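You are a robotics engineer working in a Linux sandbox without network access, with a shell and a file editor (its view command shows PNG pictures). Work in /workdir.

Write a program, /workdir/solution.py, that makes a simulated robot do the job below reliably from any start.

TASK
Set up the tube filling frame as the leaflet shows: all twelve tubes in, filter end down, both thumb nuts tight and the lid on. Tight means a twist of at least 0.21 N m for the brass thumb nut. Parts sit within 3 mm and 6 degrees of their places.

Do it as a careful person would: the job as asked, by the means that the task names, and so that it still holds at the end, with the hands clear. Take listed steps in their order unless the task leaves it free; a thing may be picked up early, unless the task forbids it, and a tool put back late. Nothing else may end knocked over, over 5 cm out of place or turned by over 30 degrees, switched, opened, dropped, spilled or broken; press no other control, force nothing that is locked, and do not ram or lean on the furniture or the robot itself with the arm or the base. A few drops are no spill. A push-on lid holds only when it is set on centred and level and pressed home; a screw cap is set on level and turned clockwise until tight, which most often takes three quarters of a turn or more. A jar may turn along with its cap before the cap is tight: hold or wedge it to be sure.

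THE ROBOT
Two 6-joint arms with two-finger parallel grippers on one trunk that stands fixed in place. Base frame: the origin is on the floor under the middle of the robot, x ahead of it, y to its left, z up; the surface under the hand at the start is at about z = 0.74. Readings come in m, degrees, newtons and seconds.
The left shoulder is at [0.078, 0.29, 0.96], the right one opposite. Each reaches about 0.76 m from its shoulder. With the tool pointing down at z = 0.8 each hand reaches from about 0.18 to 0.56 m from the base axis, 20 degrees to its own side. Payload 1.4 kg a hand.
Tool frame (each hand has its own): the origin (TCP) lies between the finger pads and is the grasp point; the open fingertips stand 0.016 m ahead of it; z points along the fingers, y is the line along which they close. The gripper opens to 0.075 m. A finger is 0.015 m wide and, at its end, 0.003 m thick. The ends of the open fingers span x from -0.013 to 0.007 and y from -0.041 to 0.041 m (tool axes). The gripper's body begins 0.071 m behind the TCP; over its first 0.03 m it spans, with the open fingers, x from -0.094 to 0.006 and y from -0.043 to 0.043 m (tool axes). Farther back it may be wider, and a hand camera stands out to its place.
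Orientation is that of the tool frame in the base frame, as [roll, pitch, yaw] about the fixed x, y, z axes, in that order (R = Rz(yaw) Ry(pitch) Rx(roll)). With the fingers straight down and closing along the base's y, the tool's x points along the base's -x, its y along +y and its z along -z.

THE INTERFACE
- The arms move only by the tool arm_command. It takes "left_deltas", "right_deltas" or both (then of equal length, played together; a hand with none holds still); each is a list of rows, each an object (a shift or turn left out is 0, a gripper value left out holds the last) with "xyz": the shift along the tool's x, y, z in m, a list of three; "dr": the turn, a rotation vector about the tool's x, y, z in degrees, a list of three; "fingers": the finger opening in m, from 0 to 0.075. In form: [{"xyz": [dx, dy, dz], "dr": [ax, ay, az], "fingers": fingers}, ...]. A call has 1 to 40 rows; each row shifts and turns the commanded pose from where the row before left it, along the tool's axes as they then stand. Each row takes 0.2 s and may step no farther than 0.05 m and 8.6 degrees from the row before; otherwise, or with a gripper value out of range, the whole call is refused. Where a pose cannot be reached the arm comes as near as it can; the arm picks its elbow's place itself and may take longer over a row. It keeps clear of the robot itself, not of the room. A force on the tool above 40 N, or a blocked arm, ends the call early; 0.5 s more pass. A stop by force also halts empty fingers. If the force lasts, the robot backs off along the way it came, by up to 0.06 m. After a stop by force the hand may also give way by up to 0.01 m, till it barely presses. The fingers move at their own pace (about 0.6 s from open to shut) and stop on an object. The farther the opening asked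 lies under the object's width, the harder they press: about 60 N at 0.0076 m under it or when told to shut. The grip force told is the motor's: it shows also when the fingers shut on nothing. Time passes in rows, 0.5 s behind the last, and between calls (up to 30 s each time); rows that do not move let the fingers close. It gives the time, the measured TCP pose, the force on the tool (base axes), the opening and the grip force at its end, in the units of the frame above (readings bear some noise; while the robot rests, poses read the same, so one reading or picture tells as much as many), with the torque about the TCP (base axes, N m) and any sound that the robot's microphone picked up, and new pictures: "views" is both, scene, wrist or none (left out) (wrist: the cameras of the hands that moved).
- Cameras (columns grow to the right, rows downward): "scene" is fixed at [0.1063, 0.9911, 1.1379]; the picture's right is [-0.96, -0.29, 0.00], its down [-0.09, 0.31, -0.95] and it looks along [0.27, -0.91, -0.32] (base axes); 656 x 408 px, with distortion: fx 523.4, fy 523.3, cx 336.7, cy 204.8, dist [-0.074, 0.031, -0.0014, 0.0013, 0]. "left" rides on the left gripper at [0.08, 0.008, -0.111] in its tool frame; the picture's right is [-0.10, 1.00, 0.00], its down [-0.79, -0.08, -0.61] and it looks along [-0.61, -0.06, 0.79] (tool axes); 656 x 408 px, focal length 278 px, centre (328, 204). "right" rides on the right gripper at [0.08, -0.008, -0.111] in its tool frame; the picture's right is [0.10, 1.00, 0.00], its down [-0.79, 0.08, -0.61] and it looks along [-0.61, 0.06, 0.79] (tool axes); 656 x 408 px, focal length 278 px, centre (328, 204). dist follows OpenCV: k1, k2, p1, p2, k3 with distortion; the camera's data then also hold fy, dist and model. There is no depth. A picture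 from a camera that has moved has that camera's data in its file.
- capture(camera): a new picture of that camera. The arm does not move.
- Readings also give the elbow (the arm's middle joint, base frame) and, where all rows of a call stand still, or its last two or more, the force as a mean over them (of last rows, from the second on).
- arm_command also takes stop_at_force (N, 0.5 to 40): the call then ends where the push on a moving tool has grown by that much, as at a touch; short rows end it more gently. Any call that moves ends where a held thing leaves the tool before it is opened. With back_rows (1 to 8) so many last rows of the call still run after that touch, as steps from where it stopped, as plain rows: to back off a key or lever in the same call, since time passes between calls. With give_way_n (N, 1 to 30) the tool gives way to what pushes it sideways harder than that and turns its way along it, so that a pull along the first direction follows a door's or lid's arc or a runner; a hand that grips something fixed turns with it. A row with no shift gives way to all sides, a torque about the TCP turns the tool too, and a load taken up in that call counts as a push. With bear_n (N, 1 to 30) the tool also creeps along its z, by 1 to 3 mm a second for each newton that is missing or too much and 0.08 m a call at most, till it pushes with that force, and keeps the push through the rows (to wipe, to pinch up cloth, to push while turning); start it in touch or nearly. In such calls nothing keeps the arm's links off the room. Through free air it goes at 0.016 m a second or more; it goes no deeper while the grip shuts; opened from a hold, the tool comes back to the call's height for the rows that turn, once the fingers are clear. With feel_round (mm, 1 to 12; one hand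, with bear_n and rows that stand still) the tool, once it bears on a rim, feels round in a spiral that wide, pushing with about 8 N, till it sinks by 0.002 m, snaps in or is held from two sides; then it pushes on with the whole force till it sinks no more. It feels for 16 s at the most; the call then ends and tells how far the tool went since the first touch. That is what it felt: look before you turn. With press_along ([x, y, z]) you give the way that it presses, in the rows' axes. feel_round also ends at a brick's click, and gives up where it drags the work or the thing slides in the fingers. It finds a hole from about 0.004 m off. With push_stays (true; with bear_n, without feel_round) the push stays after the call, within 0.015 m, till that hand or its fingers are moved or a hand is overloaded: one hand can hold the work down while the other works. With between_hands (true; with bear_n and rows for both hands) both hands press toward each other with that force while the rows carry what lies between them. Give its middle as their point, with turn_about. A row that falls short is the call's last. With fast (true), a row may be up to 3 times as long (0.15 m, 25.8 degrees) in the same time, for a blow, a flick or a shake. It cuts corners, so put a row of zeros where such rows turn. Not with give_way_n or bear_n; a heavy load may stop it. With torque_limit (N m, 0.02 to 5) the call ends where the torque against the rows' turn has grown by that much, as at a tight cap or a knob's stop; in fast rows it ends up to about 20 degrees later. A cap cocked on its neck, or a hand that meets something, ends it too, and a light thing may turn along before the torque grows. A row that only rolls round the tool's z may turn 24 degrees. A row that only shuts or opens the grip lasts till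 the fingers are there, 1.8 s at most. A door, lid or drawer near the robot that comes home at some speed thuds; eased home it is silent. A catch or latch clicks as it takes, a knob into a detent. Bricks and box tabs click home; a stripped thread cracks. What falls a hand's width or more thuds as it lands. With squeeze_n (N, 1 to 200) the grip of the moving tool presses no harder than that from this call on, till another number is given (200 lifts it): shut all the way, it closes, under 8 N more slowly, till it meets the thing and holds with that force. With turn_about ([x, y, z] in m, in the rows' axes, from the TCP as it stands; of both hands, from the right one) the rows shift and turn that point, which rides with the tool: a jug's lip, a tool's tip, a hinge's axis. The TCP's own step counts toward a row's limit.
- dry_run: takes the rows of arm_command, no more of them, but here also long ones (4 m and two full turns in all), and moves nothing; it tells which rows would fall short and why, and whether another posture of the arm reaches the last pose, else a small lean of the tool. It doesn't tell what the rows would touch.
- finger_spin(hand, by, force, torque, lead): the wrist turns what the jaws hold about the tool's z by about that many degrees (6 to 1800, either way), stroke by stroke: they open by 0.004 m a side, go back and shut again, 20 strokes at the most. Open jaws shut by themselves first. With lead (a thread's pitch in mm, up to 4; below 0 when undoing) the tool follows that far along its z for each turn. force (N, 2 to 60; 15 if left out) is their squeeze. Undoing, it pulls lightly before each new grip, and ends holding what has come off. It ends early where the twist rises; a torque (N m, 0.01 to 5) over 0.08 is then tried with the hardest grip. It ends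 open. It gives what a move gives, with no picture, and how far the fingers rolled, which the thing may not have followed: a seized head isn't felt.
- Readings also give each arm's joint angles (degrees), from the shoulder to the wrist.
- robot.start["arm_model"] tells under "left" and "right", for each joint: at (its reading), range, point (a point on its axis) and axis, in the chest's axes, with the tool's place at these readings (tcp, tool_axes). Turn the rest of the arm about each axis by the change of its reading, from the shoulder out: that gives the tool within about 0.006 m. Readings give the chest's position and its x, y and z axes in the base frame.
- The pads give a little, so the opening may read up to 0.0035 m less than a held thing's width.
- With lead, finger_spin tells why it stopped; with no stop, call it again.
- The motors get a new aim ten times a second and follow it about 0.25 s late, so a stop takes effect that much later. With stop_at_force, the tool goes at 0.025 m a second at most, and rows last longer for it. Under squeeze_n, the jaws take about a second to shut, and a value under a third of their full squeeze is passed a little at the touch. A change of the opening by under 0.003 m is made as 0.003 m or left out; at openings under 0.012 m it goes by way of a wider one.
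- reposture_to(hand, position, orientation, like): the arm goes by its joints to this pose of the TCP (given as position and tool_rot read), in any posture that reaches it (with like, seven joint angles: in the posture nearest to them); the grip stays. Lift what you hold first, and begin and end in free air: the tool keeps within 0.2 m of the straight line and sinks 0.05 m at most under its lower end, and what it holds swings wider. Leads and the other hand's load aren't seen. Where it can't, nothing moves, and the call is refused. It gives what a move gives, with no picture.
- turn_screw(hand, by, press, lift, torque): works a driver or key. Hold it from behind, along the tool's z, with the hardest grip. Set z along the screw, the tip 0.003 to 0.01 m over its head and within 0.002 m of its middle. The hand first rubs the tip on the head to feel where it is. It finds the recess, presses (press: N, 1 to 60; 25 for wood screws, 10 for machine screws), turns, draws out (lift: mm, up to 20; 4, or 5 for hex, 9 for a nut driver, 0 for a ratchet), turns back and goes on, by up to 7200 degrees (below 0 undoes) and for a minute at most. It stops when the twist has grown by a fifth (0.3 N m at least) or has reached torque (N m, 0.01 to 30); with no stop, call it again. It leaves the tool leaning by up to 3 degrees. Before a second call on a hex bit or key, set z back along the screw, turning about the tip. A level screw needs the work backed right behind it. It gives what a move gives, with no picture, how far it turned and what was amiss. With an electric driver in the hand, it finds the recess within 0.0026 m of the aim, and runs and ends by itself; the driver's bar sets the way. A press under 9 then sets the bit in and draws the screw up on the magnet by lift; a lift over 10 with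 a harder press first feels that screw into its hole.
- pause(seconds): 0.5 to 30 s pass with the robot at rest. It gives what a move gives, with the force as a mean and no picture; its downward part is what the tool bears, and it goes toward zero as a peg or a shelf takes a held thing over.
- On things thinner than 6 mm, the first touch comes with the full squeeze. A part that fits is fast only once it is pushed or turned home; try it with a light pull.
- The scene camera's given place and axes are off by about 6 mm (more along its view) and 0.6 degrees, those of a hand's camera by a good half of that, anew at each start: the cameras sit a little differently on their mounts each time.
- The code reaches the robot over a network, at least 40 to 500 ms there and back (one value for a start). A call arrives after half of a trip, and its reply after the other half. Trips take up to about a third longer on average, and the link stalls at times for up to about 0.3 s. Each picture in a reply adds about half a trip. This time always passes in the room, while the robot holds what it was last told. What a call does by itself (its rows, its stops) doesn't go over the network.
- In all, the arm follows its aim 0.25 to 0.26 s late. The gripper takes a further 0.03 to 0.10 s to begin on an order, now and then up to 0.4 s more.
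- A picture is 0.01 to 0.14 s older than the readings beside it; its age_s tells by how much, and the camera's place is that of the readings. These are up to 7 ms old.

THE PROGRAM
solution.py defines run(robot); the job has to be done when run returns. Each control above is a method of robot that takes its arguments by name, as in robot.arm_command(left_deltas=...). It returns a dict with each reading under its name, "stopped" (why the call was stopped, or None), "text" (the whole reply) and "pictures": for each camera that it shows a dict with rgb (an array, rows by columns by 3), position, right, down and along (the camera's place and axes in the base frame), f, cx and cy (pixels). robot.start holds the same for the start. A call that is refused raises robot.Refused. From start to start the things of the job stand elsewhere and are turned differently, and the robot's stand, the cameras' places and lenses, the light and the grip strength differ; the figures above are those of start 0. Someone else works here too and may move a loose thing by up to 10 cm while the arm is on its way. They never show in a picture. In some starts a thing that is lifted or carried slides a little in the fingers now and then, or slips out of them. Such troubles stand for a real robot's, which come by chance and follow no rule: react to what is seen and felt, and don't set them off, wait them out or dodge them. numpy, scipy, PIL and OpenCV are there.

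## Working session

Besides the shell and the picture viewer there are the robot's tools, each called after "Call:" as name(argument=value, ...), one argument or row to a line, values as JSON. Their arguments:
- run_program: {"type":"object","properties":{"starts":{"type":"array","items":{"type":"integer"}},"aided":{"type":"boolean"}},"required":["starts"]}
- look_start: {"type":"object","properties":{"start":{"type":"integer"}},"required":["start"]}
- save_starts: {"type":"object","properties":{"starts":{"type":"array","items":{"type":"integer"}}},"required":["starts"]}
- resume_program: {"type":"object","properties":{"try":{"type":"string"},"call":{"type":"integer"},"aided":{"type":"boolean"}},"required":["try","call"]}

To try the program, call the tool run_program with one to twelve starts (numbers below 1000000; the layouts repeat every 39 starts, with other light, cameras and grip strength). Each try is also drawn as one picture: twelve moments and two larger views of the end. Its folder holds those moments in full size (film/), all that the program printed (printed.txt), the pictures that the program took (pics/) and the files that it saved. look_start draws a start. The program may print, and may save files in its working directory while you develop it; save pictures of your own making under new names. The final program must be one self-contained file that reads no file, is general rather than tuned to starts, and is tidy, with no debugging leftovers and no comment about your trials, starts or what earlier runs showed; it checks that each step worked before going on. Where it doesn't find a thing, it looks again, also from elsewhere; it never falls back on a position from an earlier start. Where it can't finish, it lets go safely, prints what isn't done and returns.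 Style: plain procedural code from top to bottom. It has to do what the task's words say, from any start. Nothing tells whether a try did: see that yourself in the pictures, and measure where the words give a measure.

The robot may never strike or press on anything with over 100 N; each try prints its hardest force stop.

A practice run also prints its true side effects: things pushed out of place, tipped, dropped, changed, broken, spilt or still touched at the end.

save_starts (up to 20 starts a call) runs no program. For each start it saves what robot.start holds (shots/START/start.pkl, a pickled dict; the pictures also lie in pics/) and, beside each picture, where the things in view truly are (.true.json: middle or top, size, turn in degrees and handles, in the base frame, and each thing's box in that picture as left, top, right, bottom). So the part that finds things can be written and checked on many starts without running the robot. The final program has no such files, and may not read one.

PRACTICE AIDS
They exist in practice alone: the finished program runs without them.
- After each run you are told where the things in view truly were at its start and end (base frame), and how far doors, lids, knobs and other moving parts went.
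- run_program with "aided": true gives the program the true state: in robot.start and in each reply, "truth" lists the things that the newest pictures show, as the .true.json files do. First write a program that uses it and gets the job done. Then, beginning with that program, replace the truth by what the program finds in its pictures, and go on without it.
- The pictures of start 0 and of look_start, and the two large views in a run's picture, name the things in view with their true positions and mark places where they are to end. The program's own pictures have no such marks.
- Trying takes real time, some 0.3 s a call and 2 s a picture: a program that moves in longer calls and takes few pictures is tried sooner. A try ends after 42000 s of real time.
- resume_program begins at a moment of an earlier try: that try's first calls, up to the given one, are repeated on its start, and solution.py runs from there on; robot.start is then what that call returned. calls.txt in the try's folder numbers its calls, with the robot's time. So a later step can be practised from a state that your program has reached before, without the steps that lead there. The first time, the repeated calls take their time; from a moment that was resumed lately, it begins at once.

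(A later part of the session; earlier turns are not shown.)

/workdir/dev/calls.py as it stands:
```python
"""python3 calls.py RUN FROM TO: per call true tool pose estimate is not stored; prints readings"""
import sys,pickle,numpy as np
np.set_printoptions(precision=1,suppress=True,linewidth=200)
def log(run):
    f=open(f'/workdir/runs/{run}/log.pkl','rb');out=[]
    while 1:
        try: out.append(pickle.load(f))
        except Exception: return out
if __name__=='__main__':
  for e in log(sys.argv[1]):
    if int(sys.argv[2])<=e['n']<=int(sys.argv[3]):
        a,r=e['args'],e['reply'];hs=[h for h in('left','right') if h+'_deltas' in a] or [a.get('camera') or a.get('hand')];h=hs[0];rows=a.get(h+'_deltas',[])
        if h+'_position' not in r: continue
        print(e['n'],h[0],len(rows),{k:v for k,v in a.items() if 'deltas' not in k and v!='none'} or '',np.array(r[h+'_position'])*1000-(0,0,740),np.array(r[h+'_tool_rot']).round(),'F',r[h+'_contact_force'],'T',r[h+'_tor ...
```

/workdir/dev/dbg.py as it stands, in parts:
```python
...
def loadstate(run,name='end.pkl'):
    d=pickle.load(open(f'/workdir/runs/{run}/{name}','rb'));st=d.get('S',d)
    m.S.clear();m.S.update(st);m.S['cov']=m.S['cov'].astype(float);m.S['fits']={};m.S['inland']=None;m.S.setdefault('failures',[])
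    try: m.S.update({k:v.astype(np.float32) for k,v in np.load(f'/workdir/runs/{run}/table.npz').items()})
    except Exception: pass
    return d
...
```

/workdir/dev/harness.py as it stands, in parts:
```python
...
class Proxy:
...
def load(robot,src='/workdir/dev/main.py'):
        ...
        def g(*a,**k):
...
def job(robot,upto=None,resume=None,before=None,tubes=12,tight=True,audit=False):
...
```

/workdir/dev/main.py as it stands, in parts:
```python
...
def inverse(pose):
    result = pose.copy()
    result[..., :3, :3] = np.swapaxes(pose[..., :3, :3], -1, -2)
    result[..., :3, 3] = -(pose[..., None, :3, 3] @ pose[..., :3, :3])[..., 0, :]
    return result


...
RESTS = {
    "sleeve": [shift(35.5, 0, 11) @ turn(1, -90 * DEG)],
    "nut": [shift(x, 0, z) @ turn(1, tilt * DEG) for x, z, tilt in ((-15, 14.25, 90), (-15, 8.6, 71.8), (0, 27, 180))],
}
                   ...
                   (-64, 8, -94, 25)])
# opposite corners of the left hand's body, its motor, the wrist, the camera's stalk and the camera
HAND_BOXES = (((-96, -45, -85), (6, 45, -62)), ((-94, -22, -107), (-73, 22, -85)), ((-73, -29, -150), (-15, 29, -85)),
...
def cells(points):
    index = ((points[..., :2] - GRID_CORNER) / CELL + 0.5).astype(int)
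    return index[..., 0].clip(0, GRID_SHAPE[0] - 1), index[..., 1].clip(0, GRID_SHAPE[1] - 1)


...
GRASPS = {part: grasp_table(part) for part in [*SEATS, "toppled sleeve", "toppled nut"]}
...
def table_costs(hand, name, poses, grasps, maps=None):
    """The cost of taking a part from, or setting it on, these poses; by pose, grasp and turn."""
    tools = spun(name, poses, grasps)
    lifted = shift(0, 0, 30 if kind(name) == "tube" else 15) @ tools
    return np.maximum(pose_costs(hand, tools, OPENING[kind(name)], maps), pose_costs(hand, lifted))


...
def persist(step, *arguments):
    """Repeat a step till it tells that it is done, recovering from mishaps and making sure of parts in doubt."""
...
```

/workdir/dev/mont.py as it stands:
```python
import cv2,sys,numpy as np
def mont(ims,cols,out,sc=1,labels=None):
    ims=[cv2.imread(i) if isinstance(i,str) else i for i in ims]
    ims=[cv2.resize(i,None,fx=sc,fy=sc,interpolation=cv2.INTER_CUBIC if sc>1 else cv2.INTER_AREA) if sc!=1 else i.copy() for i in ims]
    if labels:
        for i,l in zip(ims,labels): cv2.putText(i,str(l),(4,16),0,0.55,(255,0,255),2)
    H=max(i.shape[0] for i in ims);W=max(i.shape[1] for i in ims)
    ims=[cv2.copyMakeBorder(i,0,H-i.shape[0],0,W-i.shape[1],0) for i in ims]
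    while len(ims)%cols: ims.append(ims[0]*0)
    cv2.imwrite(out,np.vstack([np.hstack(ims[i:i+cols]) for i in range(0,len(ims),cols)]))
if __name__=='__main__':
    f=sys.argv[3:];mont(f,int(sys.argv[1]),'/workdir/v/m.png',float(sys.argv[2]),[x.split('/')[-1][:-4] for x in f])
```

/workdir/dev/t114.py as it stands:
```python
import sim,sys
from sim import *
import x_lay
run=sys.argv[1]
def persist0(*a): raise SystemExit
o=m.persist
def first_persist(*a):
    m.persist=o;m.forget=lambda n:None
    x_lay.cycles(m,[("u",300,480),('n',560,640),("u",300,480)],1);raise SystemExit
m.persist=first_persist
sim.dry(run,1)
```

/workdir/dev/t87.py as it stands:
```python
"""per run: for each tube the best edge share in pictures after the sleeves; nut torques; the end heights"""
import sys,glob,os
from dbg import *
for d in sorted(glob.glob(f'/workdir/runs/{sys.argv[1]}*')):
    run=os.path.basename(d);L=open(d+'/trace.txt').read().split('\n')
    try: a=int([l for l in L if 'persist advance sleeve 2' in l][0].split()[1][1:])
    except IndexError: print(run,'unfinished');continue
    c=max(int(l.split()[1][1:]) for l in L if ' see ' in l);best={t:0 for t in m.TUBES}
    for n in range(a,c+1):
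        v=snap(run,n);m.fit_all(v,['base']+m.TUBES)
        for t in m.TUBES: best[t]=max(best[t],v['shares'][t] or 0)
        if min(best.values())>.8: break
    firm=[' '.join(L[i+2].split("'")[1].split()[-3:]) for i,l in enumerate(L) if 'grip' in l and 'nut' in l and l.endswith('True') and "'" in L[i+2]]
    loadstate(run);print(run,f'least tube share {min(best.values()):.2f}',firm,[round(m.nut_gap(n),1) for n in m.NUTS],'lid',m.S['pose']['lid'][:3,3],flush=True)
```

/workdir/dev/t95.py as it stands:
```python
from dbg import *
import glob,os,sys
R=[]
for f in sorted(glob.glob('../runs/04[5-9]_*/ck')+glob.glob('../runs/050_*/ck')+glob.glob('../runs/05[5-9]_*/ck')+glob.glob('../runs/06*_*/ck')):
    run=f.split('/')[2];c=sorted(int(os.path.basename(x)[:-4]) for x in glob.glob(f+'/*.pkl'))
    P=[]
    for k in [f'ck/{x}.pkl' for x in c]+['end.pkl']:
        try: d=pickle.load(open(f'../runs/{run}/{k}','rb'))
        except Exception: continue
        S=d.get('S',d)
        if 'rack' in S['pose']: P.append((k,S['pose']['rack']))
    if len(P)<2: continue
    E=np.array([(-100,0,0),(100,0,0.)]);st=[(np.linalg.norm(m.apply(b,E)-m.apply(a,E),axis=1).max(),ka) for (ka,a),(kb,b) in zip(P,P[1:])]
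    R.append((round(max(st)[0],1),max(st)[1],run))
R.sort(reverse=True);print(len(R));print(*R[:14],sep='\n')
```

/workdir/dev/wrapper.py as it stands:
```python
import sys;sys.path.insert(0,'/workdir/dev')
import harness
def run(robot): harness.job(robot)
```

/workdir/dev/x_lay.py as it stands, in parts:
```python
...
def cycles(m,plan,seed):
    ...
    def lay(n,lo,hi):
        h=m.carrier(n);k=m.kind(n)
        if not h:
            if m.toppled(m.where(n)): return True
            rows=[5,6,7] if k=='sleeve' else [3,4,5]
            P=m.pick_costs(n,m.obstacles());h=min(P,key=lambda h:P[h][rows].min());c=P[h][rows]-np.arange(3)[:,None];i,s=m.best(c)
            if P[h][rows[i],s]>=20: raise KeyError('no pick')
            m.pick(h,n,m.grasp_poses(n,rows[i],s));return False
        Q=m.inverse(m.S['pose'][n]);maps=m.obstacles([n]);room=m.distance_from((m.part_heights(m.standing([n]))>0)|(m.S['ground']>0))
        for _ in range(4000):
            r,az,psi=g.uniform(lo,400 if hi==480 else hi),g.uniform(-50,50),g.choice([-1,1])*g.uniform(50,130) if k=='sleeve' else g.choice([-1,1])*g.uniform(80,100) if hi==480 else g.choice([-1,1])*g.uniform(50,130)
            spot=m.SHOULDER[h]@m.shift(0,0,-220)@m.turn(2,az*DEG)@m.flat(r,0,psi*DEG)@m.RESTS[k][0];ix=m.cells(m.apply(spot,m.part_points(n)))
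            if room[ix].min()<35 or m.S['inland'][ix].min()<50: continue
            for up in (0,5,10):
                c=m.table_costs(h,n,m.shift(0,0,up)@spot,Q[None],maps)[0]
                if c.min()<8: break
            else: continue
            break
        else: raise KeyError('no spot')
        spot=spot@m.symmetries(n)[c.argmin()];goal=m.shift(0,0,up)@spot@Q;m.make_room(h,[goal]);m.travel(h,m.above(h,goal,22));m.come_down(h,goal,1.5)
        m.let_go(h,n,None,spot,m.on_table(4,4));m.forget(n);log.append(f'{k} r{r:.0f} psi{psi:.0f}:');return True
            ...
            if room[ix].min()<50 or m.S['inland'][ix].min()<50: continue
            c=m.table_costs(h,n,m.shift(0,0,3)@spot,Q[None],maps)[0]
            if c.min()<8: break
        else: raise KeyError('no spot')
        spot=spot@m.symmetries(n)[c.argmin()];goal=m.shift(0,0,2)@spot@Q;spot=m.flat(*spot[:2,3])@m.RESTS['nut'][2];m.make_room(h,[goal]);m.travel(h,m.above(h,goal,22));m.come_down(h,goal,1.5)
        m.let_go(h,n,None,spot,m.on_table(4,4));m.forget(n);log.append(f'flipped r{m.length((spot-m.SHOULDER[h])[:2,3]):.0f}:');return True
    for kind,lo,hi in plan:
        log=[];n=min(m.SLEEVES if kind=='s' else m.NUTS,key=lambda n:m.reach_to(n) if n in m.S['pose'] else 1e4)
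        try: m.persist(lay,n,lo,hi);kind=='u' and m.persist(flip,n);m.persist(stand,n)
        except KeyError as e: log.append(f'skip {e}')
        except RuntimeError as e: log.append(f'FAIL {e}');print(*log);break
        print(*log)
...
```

Call:
run_program(
  starts=[1189,1192,1195],
)

```text
start 1189: the program ran to its end; ended at 696 s after 230 calls; force stops 0; side effects: hw knob on the floor; picture: runs/060_start1189/film.png
truly, at the start (base frame, m): filling frame base middle [0.495, 0.028, 0.816], turned 47.0 degrees; red rubber pad middle [0.634, 0.331, 0.744], turned -104.0 degrees; white tube block middle [0.503, 0.334, 0.755], turned -98.0 degrees; cork-tipped tube middle [0.417, 0.357, 0.796], turned -91.0 degrees; cork-tipped tube middle [0.416, 0.325, 0.796], turned -91.0 degrees; cork-tipped tube middle [0.416, 0.293, 0.796], turned -91.0 degrees; cork-tipped tube middle [0.415, 0.261, 0.796], turned -91.0 degrees; cork-tipped tube middle [0.415, 0.229, 0.796], turned -91.0 degrees; cork-tipped tube middle [0.415, 0.197, 0.796], turned -91.0 degrees; cork-tipped tube middle [0.381, 0.358, 0.796], turned -91.0 degrees; cork-tipped tube middle [0.38, 0.326, 0.796], turned -91.0 degrees; cork-tipped tube middle [0.38, 0.294, 0.796], turned -91.0 degrees; cork-tipped tube middle [0.379, 0.262, 0.796], turned -91.0 degrees; cork-tipped tube middle [0.379, 0.23, 0.796], turned -91.0 degrees; cork-tipped tube middle [0.379, 0.198, 0.796], turned -91.0 degrees; black sleeve middle [0.614, -0.172, 0.775], turned 111.0 degrees
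truly, at the end (base frame, m): filling frame base middle [0.495, 0.028, 0.816], turned 47.0 degrees; red rubber pad middle [0.634, 0.331, 0.744], turned -104.0 degrees; white tube block middle [0.503, 0.334, 0.755], turned -98.0 degrees; cork-tipped tube middle [0.417, 0.357, 0.796], turned -91.0 degrees; cork-tipped tube middle [0.416, 0.325, 0.796], turned -91.0 degrees; cork-tipped tube middle [0.416, 0.293, 0.796], turned -91.0 degrees; cork-tipped tube middle [0.415, 0.261, 0.796], turned -91.0 degrees; cork-tipped tube middle [0.415, 0.229, 0.796], turned -91.0 degrees; cork-tipped tube middle [0.415, 0.197, 0.796], turned -91.0 degrees; cork-tipped tube middle [0.381, 0.358, 0.796], turned -91.0 degrees; cork-tipped tube middle [0.38, 0.326, 0.796], turned -91.0 degrees; cork-tipped tube middle [0.38, 0.294, 0.796], turned -91.0 degrees; cork-tipped tube middle [0.379, 0.262, 0.796], turned -91.0 degrees; cork-tipped tube middle [0.379, 0.23, 0.796], turned -91.0 degrees; cork-tipped tube middle [0.379, 0.198, 0.796], turned -91.0 degrees; black sleeve middle [0.564, -0.096, 0.775], turned 0.0 degrees
nut r375 psi-88: skip 'no flip pick'
skip 'no spot'
skip 'no spot'
sleeve r627 psi69: r:t78/l30/c10 (2deg,5.6) lay r:t56/l0/c2 (2deg,2.2) up
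nut r351 psi98: skip 'no flip pick'
sleeve r590 psi55: r:t56/l0/c4 (2deg,1.8) up
FAILED end
done to [] 230 calls 696 s 168 cpu 32 retries 293 MB

start 1192: the program ran to its end; ended at 534 s after 176 calls; force stops 0; side effects: none; picture: runs/060_start1192/film.png
truly, at the start (base frame, m): filling frame base middle [0.525, 0.098, 0.816], turned 175.0 degrees; red rubber pad middle [0.749, 0.286, 0.744], turned -76.0 degrees; white tube block middle [0.616, 0.332, 0.755], turned -80.0 degrees; cork-tipped tube middle [0.5, 0.356, 0.796], turned -105.0 degrees; cork-tipped tube middle [0.492, 0.325, 0.796], turned -105.0 degrees; cork-tipped tube middle [0.484, 0.294, 0.796], turned -105.0 degrees; cork-tipped tube middle [0.475, 0.263, 0.796], turned -105.0 degrees; cork-tipped tube middle [0.467, 0.232, 0.796], turned -105.0 degrees; cork-tipped tube middle [0.459, 0.201, 0.796], turned -105.0 degrees; cork-tipped tube middle [0.465, 0.365, 0.796], turned -105.0 degrees; cork-tipped tube middle [0.457, 0.334, 0.796], turned -105.0 degrees; cork-tipped tube middle [0.449, 0.303, 0.796], turned -105.0 degrees; cork-tipped tube middle [0.441, 0.272, 0.796], turned -105.0 degrees; cork-tipped tube middle [0.433, 0.241, 0.796], turned -105.0 degrees; cork-tipped tube middle [0.424, 0.21, 0.796], turned -105.0 degrees; black sleeve middle [0.466, -0.06, 0.775], turned -36.0 degrees
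truly, at the end (base frame, m): filling frame base middle [0.525, 0.098, 0.816], turned 175.0 degrees; red rubber pad middle [0.749, 0.286, 0.744], turned -76.0 degrees; white tube block middle [0.616, 0.332, 0.755], turned -80.0 degrees; cork-tipped tube middle [0.5, 0.356, 0.796], turned -105.0 degrees; cork-tipped tube middle [0.492, 0.325, 0.796], turned -105.0 degrees; cork-tipped tube middle [0.484, 0.294, 0.796], turned -105.0 degrees; cork-tipped tube middle [0.475, 0.263, 0.796], turned -105.0 degrees; cork-tipped tube middle [0.467, 0.232, 0.796], turned -105.0 degrees; cork-tipped tube middle [0.459, 0.201, 0.796], turned -105.0 degrees; cork-tipped tube middle [0.465, 0.365, 0.796], turned -105.0 degrees; cork-tipped tube middle [0.457, 0.334, 0.796], turned -105.0 degrees; cork-tipped tube middle [0.449, 0.303, 0.796], turned -105.0 degrees; cork-tipped tube middle [0.441, 0.272, 0.796], turned -105.0 degrees; cork-tipped tube middle [0.433, 0.241, 0.796], turned -105.0 degrees; cork-tipped tube middle [0.424, 0.21, 0.796], turned -105.0 degrees; black sleeve middle [0.451, -0.016, 0.775], turned -137.0 degrees
skip 'no spot'
skip 'no spot'
skip 'no spot'
sleeve r599 psi-53: l:t40/l0/c4 up
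nut r400 psi83: skip 'no flip pick'
sleeve r581 psi97: r:t48/l0/c4 (-0deg,3.3) up
FAILED end
done to [] 176 calls 534 s 115 cpu 33 retries 293 MB

start 1195: the program ran to its end; ended at 497 s after 189 calls; force stops 0; side effects: none; picture: runs/060_start1195/film.png
truly, at the start (base frame, m): filling frame base middle [0.579, 0.19, 0.816], turned 9.0 degrees; red rubber pad middle [0.704, 0.451, 0.744], turned 91.0 degrees; white tube block middle [0.604, 0.399, 0.755], turned -87.0 degrees; cork-tipped tube middle [0.483, 0.466, 0.796], turned -74.0 degrees; cork-tipped tube middle [0.492, 0.435, 0.796], turned -74.0 degrees; cork-tipped tube middle [0.501, 0.404, 0.796], turned -74.0 degrees; cork-tipped tube middle [0.509, 0.373, 0.796], turned -74.0 degrees; cork-tipped tube middle [0.518, 0.342, 0.796], turned -74.0 degrees; cork-tipped tube middle [0.527, 0.312, 0.796], turned -74.0 degrees; cork-tipped tube middle [0.449, 0.456, 0.796], turned -74.0 degrees; cork-tipped tube middle [0.457, 0.425, 0.796], turned -74.0 degrees; cork-tipped tube middle [0.466, 0.394, 0.796], turned -74.0 degrees; cork-tipped tube middle [0.475, 0.363, 0.796], turned -74.0 degrees; cork-tipped tube middle [0.483, 0.333, 0.796], turned -74.0 degrees; cork-tipped tube middle [0.492, 0.302, 0.796], turned -74.0 degrees; black sleeve middle [0.626, 0.097, 0.775], turned -79.0 degrees
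truly, at the end (base frame, m): filling frame base middle [0.579, 0.19, 0.816], turned 9.0 degrees; red rubber pad middle [0.704, 0.451, 0.744], turned 91.0 degrees; white tube block middle [0.604, 0.399, 0.755], turned -87.0 degrees; cork-tipped tube middle [0.483, 0.466, 0.796], turned -74.0 degrees; cork-tipped tube middle [0.492, 0.435, 0.796], turned -74.0 degrees; cork-tipped tube middle [0.501, 0.404, 0.796], turned -74.0 degrees; cork-tipped tube middle [0.509, 0.373, 0.796], turned -74.0 degrees; cork-tipped tube middle [0.518, 0.342, 0.796], turned -74.0 degrees; cork-tipped tube middle [0.527, 0.312, 0.796], turned -74.0 degrees; cork-tipped tube middle [0.449, 0.456, 0.796], turned -74.0 degrees; cork-tipped tube middle [0.457, 0.425, 0.796], turned -74.0 degrees; cork-tipped tube middle [0.466, 0.394, 0.796], turned -74.0 degrees; cork-tipped tube middle [0.475, 0.363, 0.796], turned -74.0 degrees; cork-tipped tube middle [0.483, 0.333, 0.796], turned -74.0 degrees; cork-tipped tube middle [0.492, 0.302, 0.796], turned -74.0 degrees; black sleeve middle [0.626, 0.097, 0.775], turned -79.0 degrees
skip 'no spot'
nut r581 psi-120: l:t56/l0/c4 (-0deg,3.4) up
skip 'no spot'
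sleeve r592 psi-59: r:t48/l0/c6 (-1deg,3.6) up
skip 'no spot'
sleeve r603 psi-63: r:t48/l15/c7 (-0deg,2.8) up
FAILED end
done to [] 189 calls 497 s 39 cpu 24 retries 296 MB
```

```bash
cd /workdir; grep -v "recover\|Trying again: 'no" runs/060_start1189/trace.txt | cut -c1-140 | head -90
```

```text
c17 p16 t61  persist lay nut 1 300 480
c17 p16 t61   pick left nut 1 (<7,-2,31>,<7,-2,31>)
c19 p17 t82     see l 5 bad: s1 
c21 p17 t86    grip left nut 1
c22 p17 t89     = None open 27.2 grip 16.4 F [-1.7, 3.2, 0.1] T [0.03, -0.05, -0.02]
c24 p18 t93     see l 4 bad: nut1 s1  held nut 1 BAD [ 355.4 -199.4   91.3]
c25 p19 t97     see r 8 bad: pad  held nut 1 ok [ 356.  -200.4   92.8]
c28 p19 t108   let_go left nut 1 None <375,96,14> #6
c30 p20 t112     see l 7 bad: nut1 
c30 p20 t112   forget nut 1
c30 p20 t112  persist flip nut 1
c30 p20 t112   search nut 1
c32 p21 t118     see l 8 bad: nut2 
c33 p22 t121     see l 5 bad:  
c33 p22 t121    detect (,) nut 1 [374.6  95.6] 170
c33 p22 t121     = 0.85
c33 p22 t121    confirm nut 1
c34 p23 t126      see l 8 bad:  
c48 p23 t142  persist lay nut 2 560 640
c48 p23 t142   pick right nut 2 (<6,4,31>,<6,4,31>)
c49 p24 t145     see r 5 bad:  
c51 p24 t150    grip right nut 2
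c52 p24 t153     = None open 27.5 grip 16.3 F [0.8, 0.2, 0.7] T [-0.02, 0.05, 0.03]
c54 p25 t157     see r 5 bad:   held nut 2 ok [ 411.3 -269.5   91.2]
c68 p25 t203  persist lay nut 2 300 480
c82 p25 t287  persist lay sleeve 1 580 630
c82 p25 t287   put_on_table right nut 2 {}
c83 p26 t299     see r 5 bad: nut2  held nut 2 BAD [ 414.2 -263.8   85.5]
c87 p26 t306    let_go right nut 2 None <420,-264,0> #6
c89 p27 t310      see r 6 bad:  
c89 p27 t310   pick right sleeve 1 (<7,-4,64>,<7,-4,64>)
c90 p28 t313     see r 2 bad:  
c93 p28 t319    grip right sleeve 1
c94 p28 t322     = None open 21.1 grip 16.0 F [-0.3, -0.6, 2.2] T [0.02, 0.1, -0.01]
c96 p29 t326     see r 2 bad:   held sleeve 1 ok [ 614.7 -169.8   89.4]
c101 p29 t342   let_go right sleeve 1 None <669,-498,11> #6
c103 p30 t346     see r 2 bad:  
c103 p30 t346   forget sleeve 1
c103 p30 t346  persist stand sleeve 1
c103 p30 t346   search sleeve 1
c105 p31 t352     see r 0 bad:  
c106 p32 t354     see r 1 bad:  
c106 p32 t354    detect (,) sleeve 1 [ 678.6 -508.4] 170
c106 p32 t354     = 0.66
c106 p32 t354    confirm sleeve 1
c107 p33 t357      see r 1 bad:  
c107 p33 t357   pick right sleeve 1 (<16,9,43>,<16,9,43>)
c109 p34 t370     see r 2 bad:  
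c114 p34 t379    grip right sleeve 1
c115 p34 t382     = None open 21.4 grip 16.0 F [-4.6, 1.7, 1.7] T [0.0, -0.07, 0.03]
c117 p35 t386     see r 2 bad:   held sleeve 1 ok [ 676.3 -506.4  100.9]
c117 p35 t386   put_on_table right sleeve 1 {}
c119 p36 t404     see r 5 bad:   held sleeve 1 ok [ 486.6 -348.    98.8]
c121 p36 t409    let_go right sleeve 1 None <488,-348,11> #6
c123 p37 t413      see r 5 bad:  
c123 p37 t413   pick right sleeve 1 (<7,4,48>,<7,4,48>)
c124 p38 t416     see r 4 bad:  
c129 p38 t425    grip right sleeve 1
c130 p38 t428     = None open 21.3 grip 16.4 F [-0.1, 0.4, 3.8] T [-0.03, 0.03, -0.05]
c132 p39 t432     see r 5 bad:   held sleeve 1 ok [ 486.2 -346.1   99.8]
c132 p39 t432   put_on_table right sleeve 1 {}
c133 p40 t439     see r 3 bad:   held sleeve 1 ok [ 469.5 -337.5   88.3]
c135 p40 t444    let_go right sleeve 1 None <470,-336,0> #6
c137 p41 t447      see r 3 bad:  
c137 p41 t447  persist lay nut 2 300 480
c137 p41 t447   pick right nut 2 (<6,4,31>,<6,4,31>)
c139 p42 t452     see r 6 bad:  
c141 p42 t456    grip right nut 2
c142 p42 t460     = None open 27.4 grip 16.3 F [-1.4, 1.4, 3.0] T [0.0, 0.09, -0.04]
c144 p43 t464     see r 4 bad: nut2  held nut 2 BAD [ 424.5 -261.7   91.8]
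c145 p44 t468     see l 5 bad:   held nut 2 ok [ 423.8 -261.9   91.9]
c149 p44 t485   let_go right nut 2 None <360,-113,14> #6
c151 p45 t489     see r 3 bad:  
c151 p45 t489   forget nut 2
c151 p45 t489  persist flip nut 2
c151 p45 t489   search nut 2
c153 p46 t496     see r 1 bad:  
c154 p47 t499     see r 15 bad: t9 
c154 p47 t499    detect (,) nut 2 [ 358.4 -112.1] 170
c154 p47 t499     = 0.86
c154 p47 t499    confirm nut 2
c155 p48 t504      see r 16 bad: block 
c155 p48 t504   pick right nut 2 (<-12,0,11>,<-12,0,11>)
c157 p49 t510     see r 4 bad:  
c159 p49 t515    grip right nut 2
c160 p49 t518     = None open 27.4 grip 16.1 F [-0.9, 0.1, 2.4] T [-0.06, 0.0, 0.0]
c162 p50 t522     see r 4 bad:   held nut 2 ok [ 360.1 -111.4  100.9]
c163 p50 t527     ! heard: thud, thud, thud, thud | stopped in row 17 (right hand): the held thing left the tool; the commanded pose is now 
c163 p50 t527   PRINT Trying again: stopped in row 17 (right hand): the 
c163 p50 t527    forget nut 2
```

```bash
cd /workdir/dev; export PYTHONPATH=.:$PYTHONPATH; python3 calls.py 060_start1189 162 164 | cut -c1-220; cat > t119.py <<'E'
from dbg import *
import sys,glob
# where the hand was at each slip, and how far inland
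for f in sorted(glob.glob('/workdir/runs/0[3-9]*/log.pkl')):
    run=f.split('/')[-2]
    if 'left the tool' not in open(f.replace('log.pkl','trace.txt')).read(): continue
    try: T=np.load(f.replace('log.pkl','table.npz'))['inland']
    except Exception: continue
    fh=open(f,'rb')
    while True:
        try: d=pickle.load(fh)
        except EOFError: break
        s=d['reply'].get('stopped') or ''
        if 'left the tool' in s:
            h='left' if 'left hand' in s else 'right';p=np.array(d['reply'][h+'_position'])*1000-(0,0,740)
            print(run,d['n'],s[11:17],len(d['args'].get(h+'_deltas',[])),p.round(),'inland',T[m.cells(p[None])][0])
E
python3 t119.py
```

```text
162 r 8 {'views': 'wrist'} [ 352.8 -104.6  110.6] [179. -26. 137.] F [0.1, 0.1, -2.2] T [-0.02, -0.08, -0.06] o27.4 17.2 
163 r 24  [ 380.6 -150.1  218.2] [-178.   42. -141.] F [1.8, 0.5, 0.4] T [0.02, 0.13, 0.02] o12.5 0.1 stopped in row 17 (right hand): the held
164 r 2  [ 380.7 -150.4  217.8] [-178.   42. -141.] F [1.0, -0.2, 0.3] T [0.0, 0.02, 0.03] o0.0 42.1 
031_start23 272 row 18 33 [271. -11. 169.] inland 48.0
031_start23 292 row 20 33 [274. -14. 168.] inland 52.0
035_start202 91 row 7  8 [568. 312. 109.] inland 241.8
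036_start198 26 row 9  14 [ 508. -388.   78.] inland 162.0
037_start215 729 row 9  11 [ 737. -221.   15.] inland 163.9
037_start232 180 row 5  7 [510. 506. 128.] inland 96.0
039_start221 24 row 5  5 [507. -31.  40.] inland 182.0
039_start226 103 row 3  12 [ 678. -472.   19.] inland 220.0
040_start204 793 row 7  8 [ 396. -522.  115.] inland 140.0
041_start218 49 row 8  22 [429. 286. 204.] inland 210.0
041_start219 538 row 5  8 [ 457. -375.  117.] inland 174.0
041_start223 92 row 6  8 [588. 165. 127.] inland 142.0
041_start223 653 row 5  5 [ 448. -284.   51.] inland 186.0
043_start449 23 row 7  8 [ 494. -226.  117.] inland 124.8
045_start250 704 row 5  8 [ 313. -105.  108.] inland 104.0
045_start256 181 row 5  8 [560. 470.  99.] inland 202.0
047_start313 59 row 7  8 [585. 254. 120.] inland 104.0
047_start318 892 row 8  8 [ 420. -558.  129.] inland 90.0
047_start326 846 row 23 30 [514. 142. 177.] inland 174.0
048_start336 91 row 5  8 [557. 316. 100.] inland 122.0
049_start338 796 row 5  8 [ 494. -181.  102.] inland 170.0
049_start343 872 row 25 30 [ 434. -179.  167.] inland 33.97
049_start343 877 row 29 29 [ 428. -183.  166.] inland 27.58
049_start343 881 row 29 29 [ 429. -182.  168.] inland 29.58
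049_start344 583 row 6  7 [ 622. -432.  129.] inland 220.0
049_start344 615 row 10 17 [ 440. -210.  231.] inland 130.0
049_start349 693 row 8  8 [ 604. -372.  121.] inland 240.0
049_start357 25 row 8  12 [ 414. -561.   75.] inland 84.0
050_start1016 118 row 5  5 [390. 662.  57.] inland 136.0
050_start1026 26 row 26 30 [438. 408. 191.] inland 74.8
050_start1047 527 row 4  8 [369. -66. 102.] inland 108.0
051_start1026 574 row 4  8 [480. 469.  81.] inland 116.0
055_start1057 163 row 9  34 [504. 117. 215.] inland 143.6
055_start1057 174 row 4  8 [525.  94.  81.] inland 162.0
055_start1083 789 row 4  8 [ 510. -242.   94.] inland 234.0
055_start1090 163 row 5  5 [505. 503.  53.] inland 100.0
056_start1098 609 row 5  5 [ 555. -394.   48.] inland 252.0
056_start1128 701 row 5  5 [ 514. -482.   50.] inland 106.0
058_start1146 72 row 15 25 [498. 261. 216.] inland 209.4
058_start1150 463 row 4  8 [ 666. -218.  137.] inland 126.25
058_start1152 25 row 8  13 [284. -54. 156.] inland 56.0
058_start1152 111 row 5  7 [465. 449. 120.] inland 214.0
059_start1189 88 row 26 26 [ 434. -175.  114.] inland 164.0
060_start1189 163 row 17 24 [ 381. -150.  218.] inland 118.0
```

```bash
cd /workdir/dev; export PYTHONPATH=.:$PYTHONPATH; python3 - <<'E'
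import pickle
d=pickle.load(open('/workdir/runs/059_start1189/snap/040.pkl','rb'));print(d['call'])
pickle.dump(dict(S=d['S'],done=['survey']),open(f"/workdir/runs/059_start1189/ck/{d['call']}.pkl",'wb'))
s=open('x_lay.py').read()
s=s.replace("KeyError","ZeroDivisionError")
s=s.replace("g.uniform(lo,400 if hi==480 else hi)","g.uniform(lo,hi)").replace("g.choice([-1,1])*g.uniform(80,100) if hi==480","g.uniform(-180,180) if hi==480")
s=s.replace("            for up in (0,5,10):\n","""            if hi==480:
                G=m.GRASPS['toppled nut'][0];G=G[[i for i,x in enumerate(G) if -140<np.degrees(np.arctan2(x[0,2],-x[2,2]))<-100]]
                if min(m.table_costs(hh,n,spot@m.inverse(m.RESTS[k][0])@m.RESTS[k][1],G,maps).min() for hh in m.SIDE)>3: continue
            for up in (0,5,10):
""")
s=s.replace("try: m.persist(lay,n,lo,hi);kind=='u' and m.persist(flip,n);m.persist(stand,n)","if kind=='x': n='nut 1'\n        try: kind!='x' and m.persist(lay,n,lo,hi);kind=='u' and m.persist(flip,n);m.persist(stand,n)")
s+='''def resumed(m,P):
    cycles(m,[('x',0,0)]+[('u',300,480)]*4,5)
    raise RuntimeError('end')
'''
open('x_lay.py','w').write(s)
E
python3 t114.py 058_start1150 & python3 t114.py 058_start1152 ; wait; cat > ../solution.py <<'E'
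import sys;sys.path.insert(0,'/workdir/dev')
import harness,x_lay
def run(robot): harness.job(robot,resume=('059_start1189',91),before=x_lay.resumed)
E
```

```text
91
nut r402 psi98: flipped r401: l:t128/l0/c9 (0deg,2.5) lay l:t42/l0/c6 (0deg,2.7) up
nut r601 psi-122: r:t42/l0/c6 (0deg,2.7) up
nut r300 psi-111: flipped r377: r:t128/l0/c8 (-0deg,2.5) lay r:t56/l0/c4 (0deg,3.3) up
nut r311 psi127: flipped r414: r:t128/l0/c8 (-0deg,2.5) lay r:t56/l0/c4 (0deg,3.3) up
nut r572 psi116: r:t56/l0/c4 (-0deg,3.3) up
nut r334 psi-119: flipped r404: r:t128/l0/c8 (-0deg,2.5) lay r:t56/l0/c4 (0deg,3.3) up
```

Call:
resume_program(
  try="059_start1189",
  call=91,
)

```text
start 1189: the program ran to its end; ended at 1122 s after 260 calls; force stops 0; side effects: none; picture: runs/061_start1189/film.png
truly, at the start (base frame, m): filling frame base middle [0.495, 0.028, 0.816], turned 47.0 degrees; red rubber pad middle [0.634, 0.331, 0.744], turned -104.0 degrees; white tube block middle [0.503, 0.334, 0.755], turned -98.0 degrees; cork-tipped tube middle [0.417, 0.357, 0.796], turned -91.0 degrees; cork-tipped tube middle [0.416, 0.325, 0.796], turned -91.0 degrees; cork-tipped tube middle [0.416, 0.293, 0.796], turned -91.0 degrees; cork-tipped tube middle [0.415, 0.261, 0.796], turned -91.0 degrees; cork-tipped tube middle [0.415, 0.229, 0.796], turned -91.0 degrees; cork-tipped tube middle [0.415, 0.197, 0.796], turned -91.0 degrees; cork-tipped tube middle [0.381, 0.358, 0.796], turned -91.0 degrees; cork-tipped tube middle [0.38, 0.326, 0.796], turned -91.0 degrees; cork-tipped tube middle [0.38, 0.294, 0.796], turned -91.0 degrees; cork-tipped tube middle [0.379, 0.262, 0.796], turned -91.0 degrees; cork-tipped tube middle [0.379, 0.23, 0.796], turned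 -91.0 degrees; cork-tipped tube middle [0.379, 0.198, 0.796], turned -91.0 degrees; black sleeve middle [0.614, -0.172, 0.775], turned 111.0 degrees
truly, at the end (base frame, m): filling frame base middle [0.495, 0.028, 0.816], turned 47.0 degrees; red rubber pad middle [0.634, 0.331, 0.744], turned -104.0 degrees; white tube block middle [0.503, 0.334, 0.755], turned -98.0 degrees; cork-tipped tube middle [0.417, 0.357, 0.796], turned -91.0 degrees; cork-tipped tube middle [0.416, 0.325, 0.796], turned -91.0 degrees; cork-tipped tube middle [0.416, 0.293, 0.796], turned -91.0 degrees; cork-tipped tube middle [0.415, 0.261, 0.796], turned -91.0 degrees; cork-tipped tube middle [0.415, 0.229, 0.796], turned -91.0 degrees; cork-tipped tube middle [0.415, 0.197, 0.796], turned -91.0 degrees; cork-tipped tube middle [0.381, 0.358, 0.796], turned -91.0 degrees; cork-tipped tube middle [0.38, 0.326, 0.796], turned -91.0 degrees; cork-tipped tube middle [0.38, 0.294, 0.796], turned -91.0 degrees; cork-tipped tube middle [0.379, 0.262, 0.796], turned -91.0 degrees; cork-tipped tube middle [0.379, 0.23, 0.796], turned -91.0 degrees; cork-tipped tube middle [0.379, 0.198, 0.796], turned -91.0 degrees; black sleeve middle [0.402, 0.454, 0.775], turned -163.0 degrees
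r:t128/l0/c8 (0deg,3.9) lay r:t56/l0/c3 (1deg,2.5) up
nut r329 psi-90: flipped r390: r:t128/l0/c8 (-0deg,3.5) lay r:t56/l0/c4 (0deg,3.2) up
nut r336 psi-90: flipped r412: r:t128/l0/c8 (0deg,4.0) lay r:t56/l0/c4 (0deg,2.9) up
nut r333 psi-92: flipped r530: r:t128/l0/c8 (-0deg,2.9) lay r:t56/l0/c4 (0deg,4.1) up
nut r366 psi115: flipped r605: r:t128/l0/c9 (0deg,3.8) lay r:t56/l0/c4 (0deg,3.0) up
FAILED end
done to ['survey'] 351 calls 1122 s 136 cpu 1 retries 175 MB
```

```bash
cd /workdir/dev; export PYTHONPATH=.:$PYTHONPATH; cp wrapper.py ../solution.py; python3 t87.py 058 | cut -c1-200; python3 t95.py 058 2>&1 | tail -5 | cut -c1-200; timeout 250 python3 stress.py 300-305 | cut -c1-220 & timeout 250 python3 stress.py 306-311 | cut -c1-220; wait
```

```text
058_start1136 least tube share 0.81 ['0.34 0.45 0.52', 'and 3.0 degrees)'] [np.float64(0.2), np.float64(0.1)] lid [-0.81 -0.26 16.23]
058_start1140 least tube share 0.90 ['0.37 0.51 0.54', '0.27 0.43 0.43'] [np.float64(-0.0), np.float64(-0.4)] lid [-0.18 -0.13 15.81]
058_start1141 least tube share 0.83 ['0.38 0.49 0.47', '0.37 0.45 0.51'] [np.float64(-0.3), np.float64(-0.0)] lid [ 0.5  -0.23 15.64]
058_start1142 least tube share 0.94 ['0.30 0.43 0.42', '0.37 0.50 0.55'] [np.float64(0.2), np.float64(0.1)] lid [ 0.5  -0.02 16.39]
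058_start1144 least tube share 0.90 ['0.24 0.39 0.50', '0.32 0.41 0.46'] [np.float64(-0.2), np.float64(0.0)] lid [-0.65 -0.56 16.18]
058_start1145 least tube share 0.85 ['0.36 0.44 0.47', '0.36 0.44 0.51'] [np.float64(-0.1), np.float64(0.1)] lid [-0.29  0.08 16.  ]
058_start1146 least tube share 0.80 ['0.39 0.44 0.51', '0.36 0.52 0.42'] [np.float64(-0.1), np.float64(-0.3)] lid [-0.04 -0.86 16.18]
058_start1149 least tube share 0.84 ['0.39 0.46 0.52', '0.32 0.44 0.50'] [np.float64(-0.1), np.float64(-0.2)] lid [ 0.46 -0.24 17.12]
058_start1150 least tube share 0.00 [] [np.float64(-9.4), np.float64(-9.4)] lid [ 414.32 -425.94    0.18]
058_start1152 least tube share 0.00 [] [np.float64(-9.5), np.float64(-9.5)] lid [457.14 -89.18   0.19]
058_start1154 least tube share 0.86 ['0.38 0.38 0.47', '0.36 0.41 0.45'] [np.float64(0.1), np.float64(0.1)] lid [-0.37  0.08 16.62]
058_start1155 least tube share 0.85 ['0.36 0.47 0.50', '0.33 0.47 0.44'] [np.float64(-0.3), np.float64(-0.1)] lid [-0.1   0.19 15.79]
(np.float64(6.7), 'ck/248.pkl', '056_start1121')
(np.float64(6.7), 'ck/17.pkl', '047_start322')
(np.float64(6.6), 'ck/375.pkl', '058_start1141')
(np.float64(6.6), 'ck/272.pkl', '050_start1016')
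(np.float64(6.5), 'ck/331.pkl', '058_start1136')
300:208L13 27s 265M 411c tow:base72 st4.2 tow:pad96 l:pad(drop29) l:block(drop11) l:sleeve 1 l:sleeve 2 tow:tray192 l:tray l:nut 1 l:nut 2 l40 l33 l:lid
301:365L14 33s 272M 454c stage:rnut 1 tow:base168 tow:base72 st2.6 tow:pad168 tow:pad192 l:pad(drop17) l:block(drop5) r:sleeve 1 r:sleeve 2 tow:tray96 r:tray r:nut 1 r:nut 2 r40 l40 r:lid
302:210L15 23s 272M 394c tow:base48 st2.3 tow:pad216 l:pad(drop17) l:block(drop5) r:sleeve 1 r:sleeve 2 r:tray r:nut 1 r:nut 2 l40 l35 l:lid
303:250L16 24s 273M 393c tow:base144 st4.7 l:pad(drop47) l:block(drop5) r:sleeve 1 l:sleeve 2 stage:rtray l:tray l:nut 1 l:nut 2 l40 l40 l:lid
304:212L17+pad80 30s 277M 404c tow:base168 st4.9 tow:pad216 l:pad(drop40) l:block(drop16) r:sleeve 1 r:sleeve 2 tow:tray96 r:tray r:nut 1 r:nut 2 r40 l40 r:lid
306:331L19+pad86 22s 253M 403c tow:base96 st3.6 tow:pad96 l:pad(drop41) l:block(drop5) r:sleeve 1 r:sleeve 2 r:tray r:nut 1 l:nut 2 r40 l27 r:lid
307:761L20 47s 282M 525c stage:lblock stage:rnut 1 stage:rsleeve 2 tow:base96 tow:base144 tow:base48 tow:base96 tow:base96 st4.0 tow:pad192 l:pad(drop23) l:block(drop17) r:sleeve 1 r:sleeve 2(drop5) stage:rlid tow:tray19
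308:333L21+base53 33s 282M 430c stage:rlid tow:base192 tow:base48 st2.9 tow:pad216 l:pad(drop4) l:block(drop4) l:sleeve 1 r:sleeve 2 r:tray r:nut 1 r:nut 2 r40 l40 r:lid
309:256L22 51s 297M 499c stage:rnut 2 stage:rsleeve 2 tow:base216 stage:rlid tow:base72 tow:base48 tow:base96 st6.7 stage:lblock tow:pad240 l:pad(drop22) l:block(drop16) r:sleeve 1 r:sleeve 2 tow:tray240 r:tray r:nut 1 r
310:335L23 17s 297M 370c st4.6 l:pad(drop16) l:block(drop16) r:sleeve 1 r:sleeve 2 r:tray r:nut 1 r:nut 2 r40 r29 r:lid
```

```bash
cd /workdir; grep -n "tighten nut 2" -A40 runs/058_start1136/trace.txt | grep -v "see " | cut -c1-260 | head -30; sed -n 1,100p src/h_end.py
```

```text
551:c628 p251 t1349  persist tighten nut 2
552:c628 p251 t1349   tighten nut 2
554-c632 p252 t1358    stroke left nut 2 #26
556-c634 p253 t1362     grip left nut 2 False
557-c635 p253 t1365      = None open 27.0 grip 18.9 F [-5.0, 3.9, -0.5] T [-0.09, -0.01, -0.03]
558-c637 p253 t1371     = (np.float64(2.2), '0.07') open 39.1 G 0.1 F [1.0, 0.5, 0.1] T [0.0, 0.0, 0.01]
559-c637 p253 t1371    stroke left nut 2 #26
561-c639 p254 t1378     grip left nut 2 False
562-c640 p254 t1380      = None open 27.3 grip 19.5 F [1.1, -0.3, 0.3] T [0.04, 0.05, -0.07]
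563-c642 p254 t1387     = (np.float64(2.2), '0.10') open 39.3 G 0.1 F [-0.8, 0.5, -0.5] T [0.03, 0.0, -0.03]
564-c642 p254 t1387    stroke left nut 2 #26
566-c644 p255 t1393     grip left nut 2 False
567-c645 p255 t1395      = None open 27.3 grip 18.4 F [7.5, -5.0, 2.4] T [0.09, 0.22, 0.0]
568-c647 p255 t1402     = (np.float64(2.2), '0.11') open 39.3 G 0.0 F [0.6, -0.3, 0.2] T [-0.01, 0.03, 0.04]
569-c647 p255 t1402    stroke left nut 2 #26
571-c649 p256 t1408     grip left nut 2 False
572-c650 p256 t1411      = None open 27.3 grip 17.9 F [-6.5, 3.6, -1.3] T [0.03, -0.06, -0.05]
573-c652 p256 t1418     = (np.float64(2.2), '0.09') open 39.4 G 0.1 F [0.2, -0.7, -0.3] T [0.0, 0.0, 0.0]
574-c652 p256 t1418    stroke left nut 2 #26
576-c655 p257 t1425     grip left nut 2 False
577-c656 p257 t1428      = None open 27.2 grip 19.5 F [-7.4, 4.1, 0.7] T [-0.06, -0.06, -0.06]
578-c658 p257 t1435     = (np.float64(2.2), '0.07') open 39.3 G 0.1 F [2.3, 0.1, 1.3] T [0.03, 0.0, 0.0]
579-c658 p257 t1435    stroke left nut 2 #26
581-c660 p258 t1441     grip left nut 2 False
582-c661 p258 t1444      = None open 27.3 grip 18.7 F [-4.4, 0.9, 0.3] T [0.03, -0.02, 0.0]
583-c663 p258 t1451     = (np.float64(2.2), '0.08') open 39.3 G 0.0 F [3.3, -0.7, 0.1] T [0.01, 0.0, 0.02]
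584-c663 p258 t1451    stroke left nut 2 #26
586-c667 p259 t1459     grip left nut 2 False
587-c668 p259 t1461      = None open 27.0 grip 18.0 F [-5.2, 3.5, 0.1] T [-0.05, 0.03, -0.05]
588-c670 p259 t1468     = (np.float64(2.2), '0.09') open 39.1 G 0.0 F [-8.4, 1.7, -0.8] T [0.04, -0.05, 0.05]


# ---------------------------------------------------------------- nuts, lid and the whole job

TRAY_PLATE, PITCH, STROKE_OPENING = 9, 1.25, 39
# torques in N m, as read: of a nut that is down, and the most that the wrist's friction takes
DOWN_TWIST, MOST_FRICTION = 0.15, 0.13
# torques beyond that friction: the aim, what will do where the grip slips, and the limit
TWIST, LEAST_TWIST, TWIST_LIMIT = 0.32, 0.25, 0.55


def stroke_plan(name):
    """The longest clockwise turn that a hand can give a nut: its cost, the hand, and the tool's poses about the nut.

    A nearly straight arm holds its height badly, so it is only used where nothing else will do.
    """
    maps, centre, plans = obstacles([name]), upright(name), [(np.inf, None, None)]
    for hand, tilt, (least_bend, toll) in itertools.product(SIDE, (0, 8, 16, 25, 35, 45), ((47, 0), (41, 1), (0, 3))):
        tools = turn(2, azimuth(hand, centre) + np.arange(100, -101, -5) * DEG) @ gripping(-2, 16.5, 0, tilt)
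        angles = true_joints(hand, centre @ tools)
        good = ((pose_costs(hand, centre @ tools, STROKE_OPENING, maps) < IMPOSSIBLE)
                & (joint_room(hand, angles) > 3 * DEG) & (angles[:, 2] > least_bend * DEG))
        tools = tools[max(np.split(np.arange(len(good)), np.flatnonzero(~good)), key=len)[1:]]
        if len(tools) > 6 and pose_costs(hand, shift(0, 0, 40) @ centre @ tools[len(tools) // 2]) < IMPOSSIBLE:
            plans.append((30 / len(tools) + tilt / 40 + toll, hand, tools))
    return min(plans, key=lambda plan: plan[0])


def nut_gap(name):
    return (where(name) - where("tray"))[2, 3] - TRAY_PLATE


def swing(hand, name, tools, end, speed=40, **options):
    """Turn the hand about a nut, from the nearest of these poses to the one with this number."""
    start = (tools[:, :3, :3] * tool(hand)[:3, :3]).sum((1, 2)).argmax()
    numbers = np.r_[np.arange(start, end, 1 if end > start else -1)[1:], end]
    angles = true_joints(hand, upright(name) @ tools[numbers])
    return follow(hand, [np.vstack([angles_now(hand), angles])], speed, **options)


def stroke(hand, name, tools, enough=None):
    """Grip a nut and turn it. Gives how far the hand turned, and the torques that it felt.

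    A light grip turns it in one go, and slips once it is down. Where a torque is asked for, a firm grip turns it
    step by step, till that has been felt twice.
    """
    observe(swing(hand, name, tools, 0, look=True, rest=2))
    for _ in range(3):
        settle(hand, upright(name) @ tools[0], within=1.2)
        if abs(upright(name) @ tools[0] - tool(hand))[2, 3] < 3:
            break
    grip(hand, name, bool(enough))
    start, twists = tool(hand), [0]
    try:
        for end in range(1, len(tools)) if enough else [len(tools) - 1]:
            swing(hand, name, tools, end, 5 if enough else 40, torque_limit=TWIST_LIMIT)
            twists.append(S["reply"][hand + "_torque"][2])
            if enough and sorted(twists)[-2] > enough:
                break
    except RuntimeError:
        twists.append(TWIST_LIMIT * ("torque" in (S["reply"]["stopped"] or "")))
    set_fingers(hand, STROKE_OPENING, 3)
    turned = (heading(start) - heading(tool(hand)) + 0.5) % (2 * np.pi) - 0.5
    S["pose"][name][2, 3] -= np.clip(nut_gap(name), 0, PITCH * max(turned, 0) / (2 * np.pi))
    loosen(name, spread(0, (0, 0, 0.5)))
    return turned, twists[1:]


def run_down(hand, name, tools):
    """Turn a nut till it is felt or seen to be down. Gives the torque that the wrist's friction took."""
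    left, twists = np.inf, []
    while left > 0 and not (twists and twists[-1] > DOWN_TWIST and nut_gap(name) < 1):
        turned, felt = stroke(hand, name, tools)
        left, twists = min(left - max(turned, 0.5), 2 * np.pi * (nut_gap(name) / PITCH + 1.5)), twists + felt
    return min(np.median(twists), MOST_FRICTION)


def tighten(name):
    """Screw a nut down, first putting it back if it has come off. Gives whether it is tight on the tray."""
    if not advance(name):
        return False
    _, hand, tools = stroke_plan(name)
    if hand is None:
        raise RuntimeError("no hand can turn the nut")
    middle = len(tools) // 2
    make_room(hand, upright(name) @ tools)
    if not approach(hand, name, inverse(where(name)) @ upright(name) @ tools[middle], STROKE_OPENING):
        return False
    come_down(hand, upright(name) @ tools[middle])
    friction, twists = run_down(hand, name, tools), [0]
    for _ in range(2 + 80 // len(tools)):
        twists = sorted(twists + stroke(hand, name, tools, friction + TWIST)[1])
        if twists[-2] > friction + TWIST:
            break
    observe(swing(hand, name, tools, middle, look=True, rest=2))
    rise(hand)
    if twists[-2] < friction + LEAST_TWIST or nut_gap(name) > 2:
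        raise RuntimeError("the nut doesn't come tight")
    return True
```

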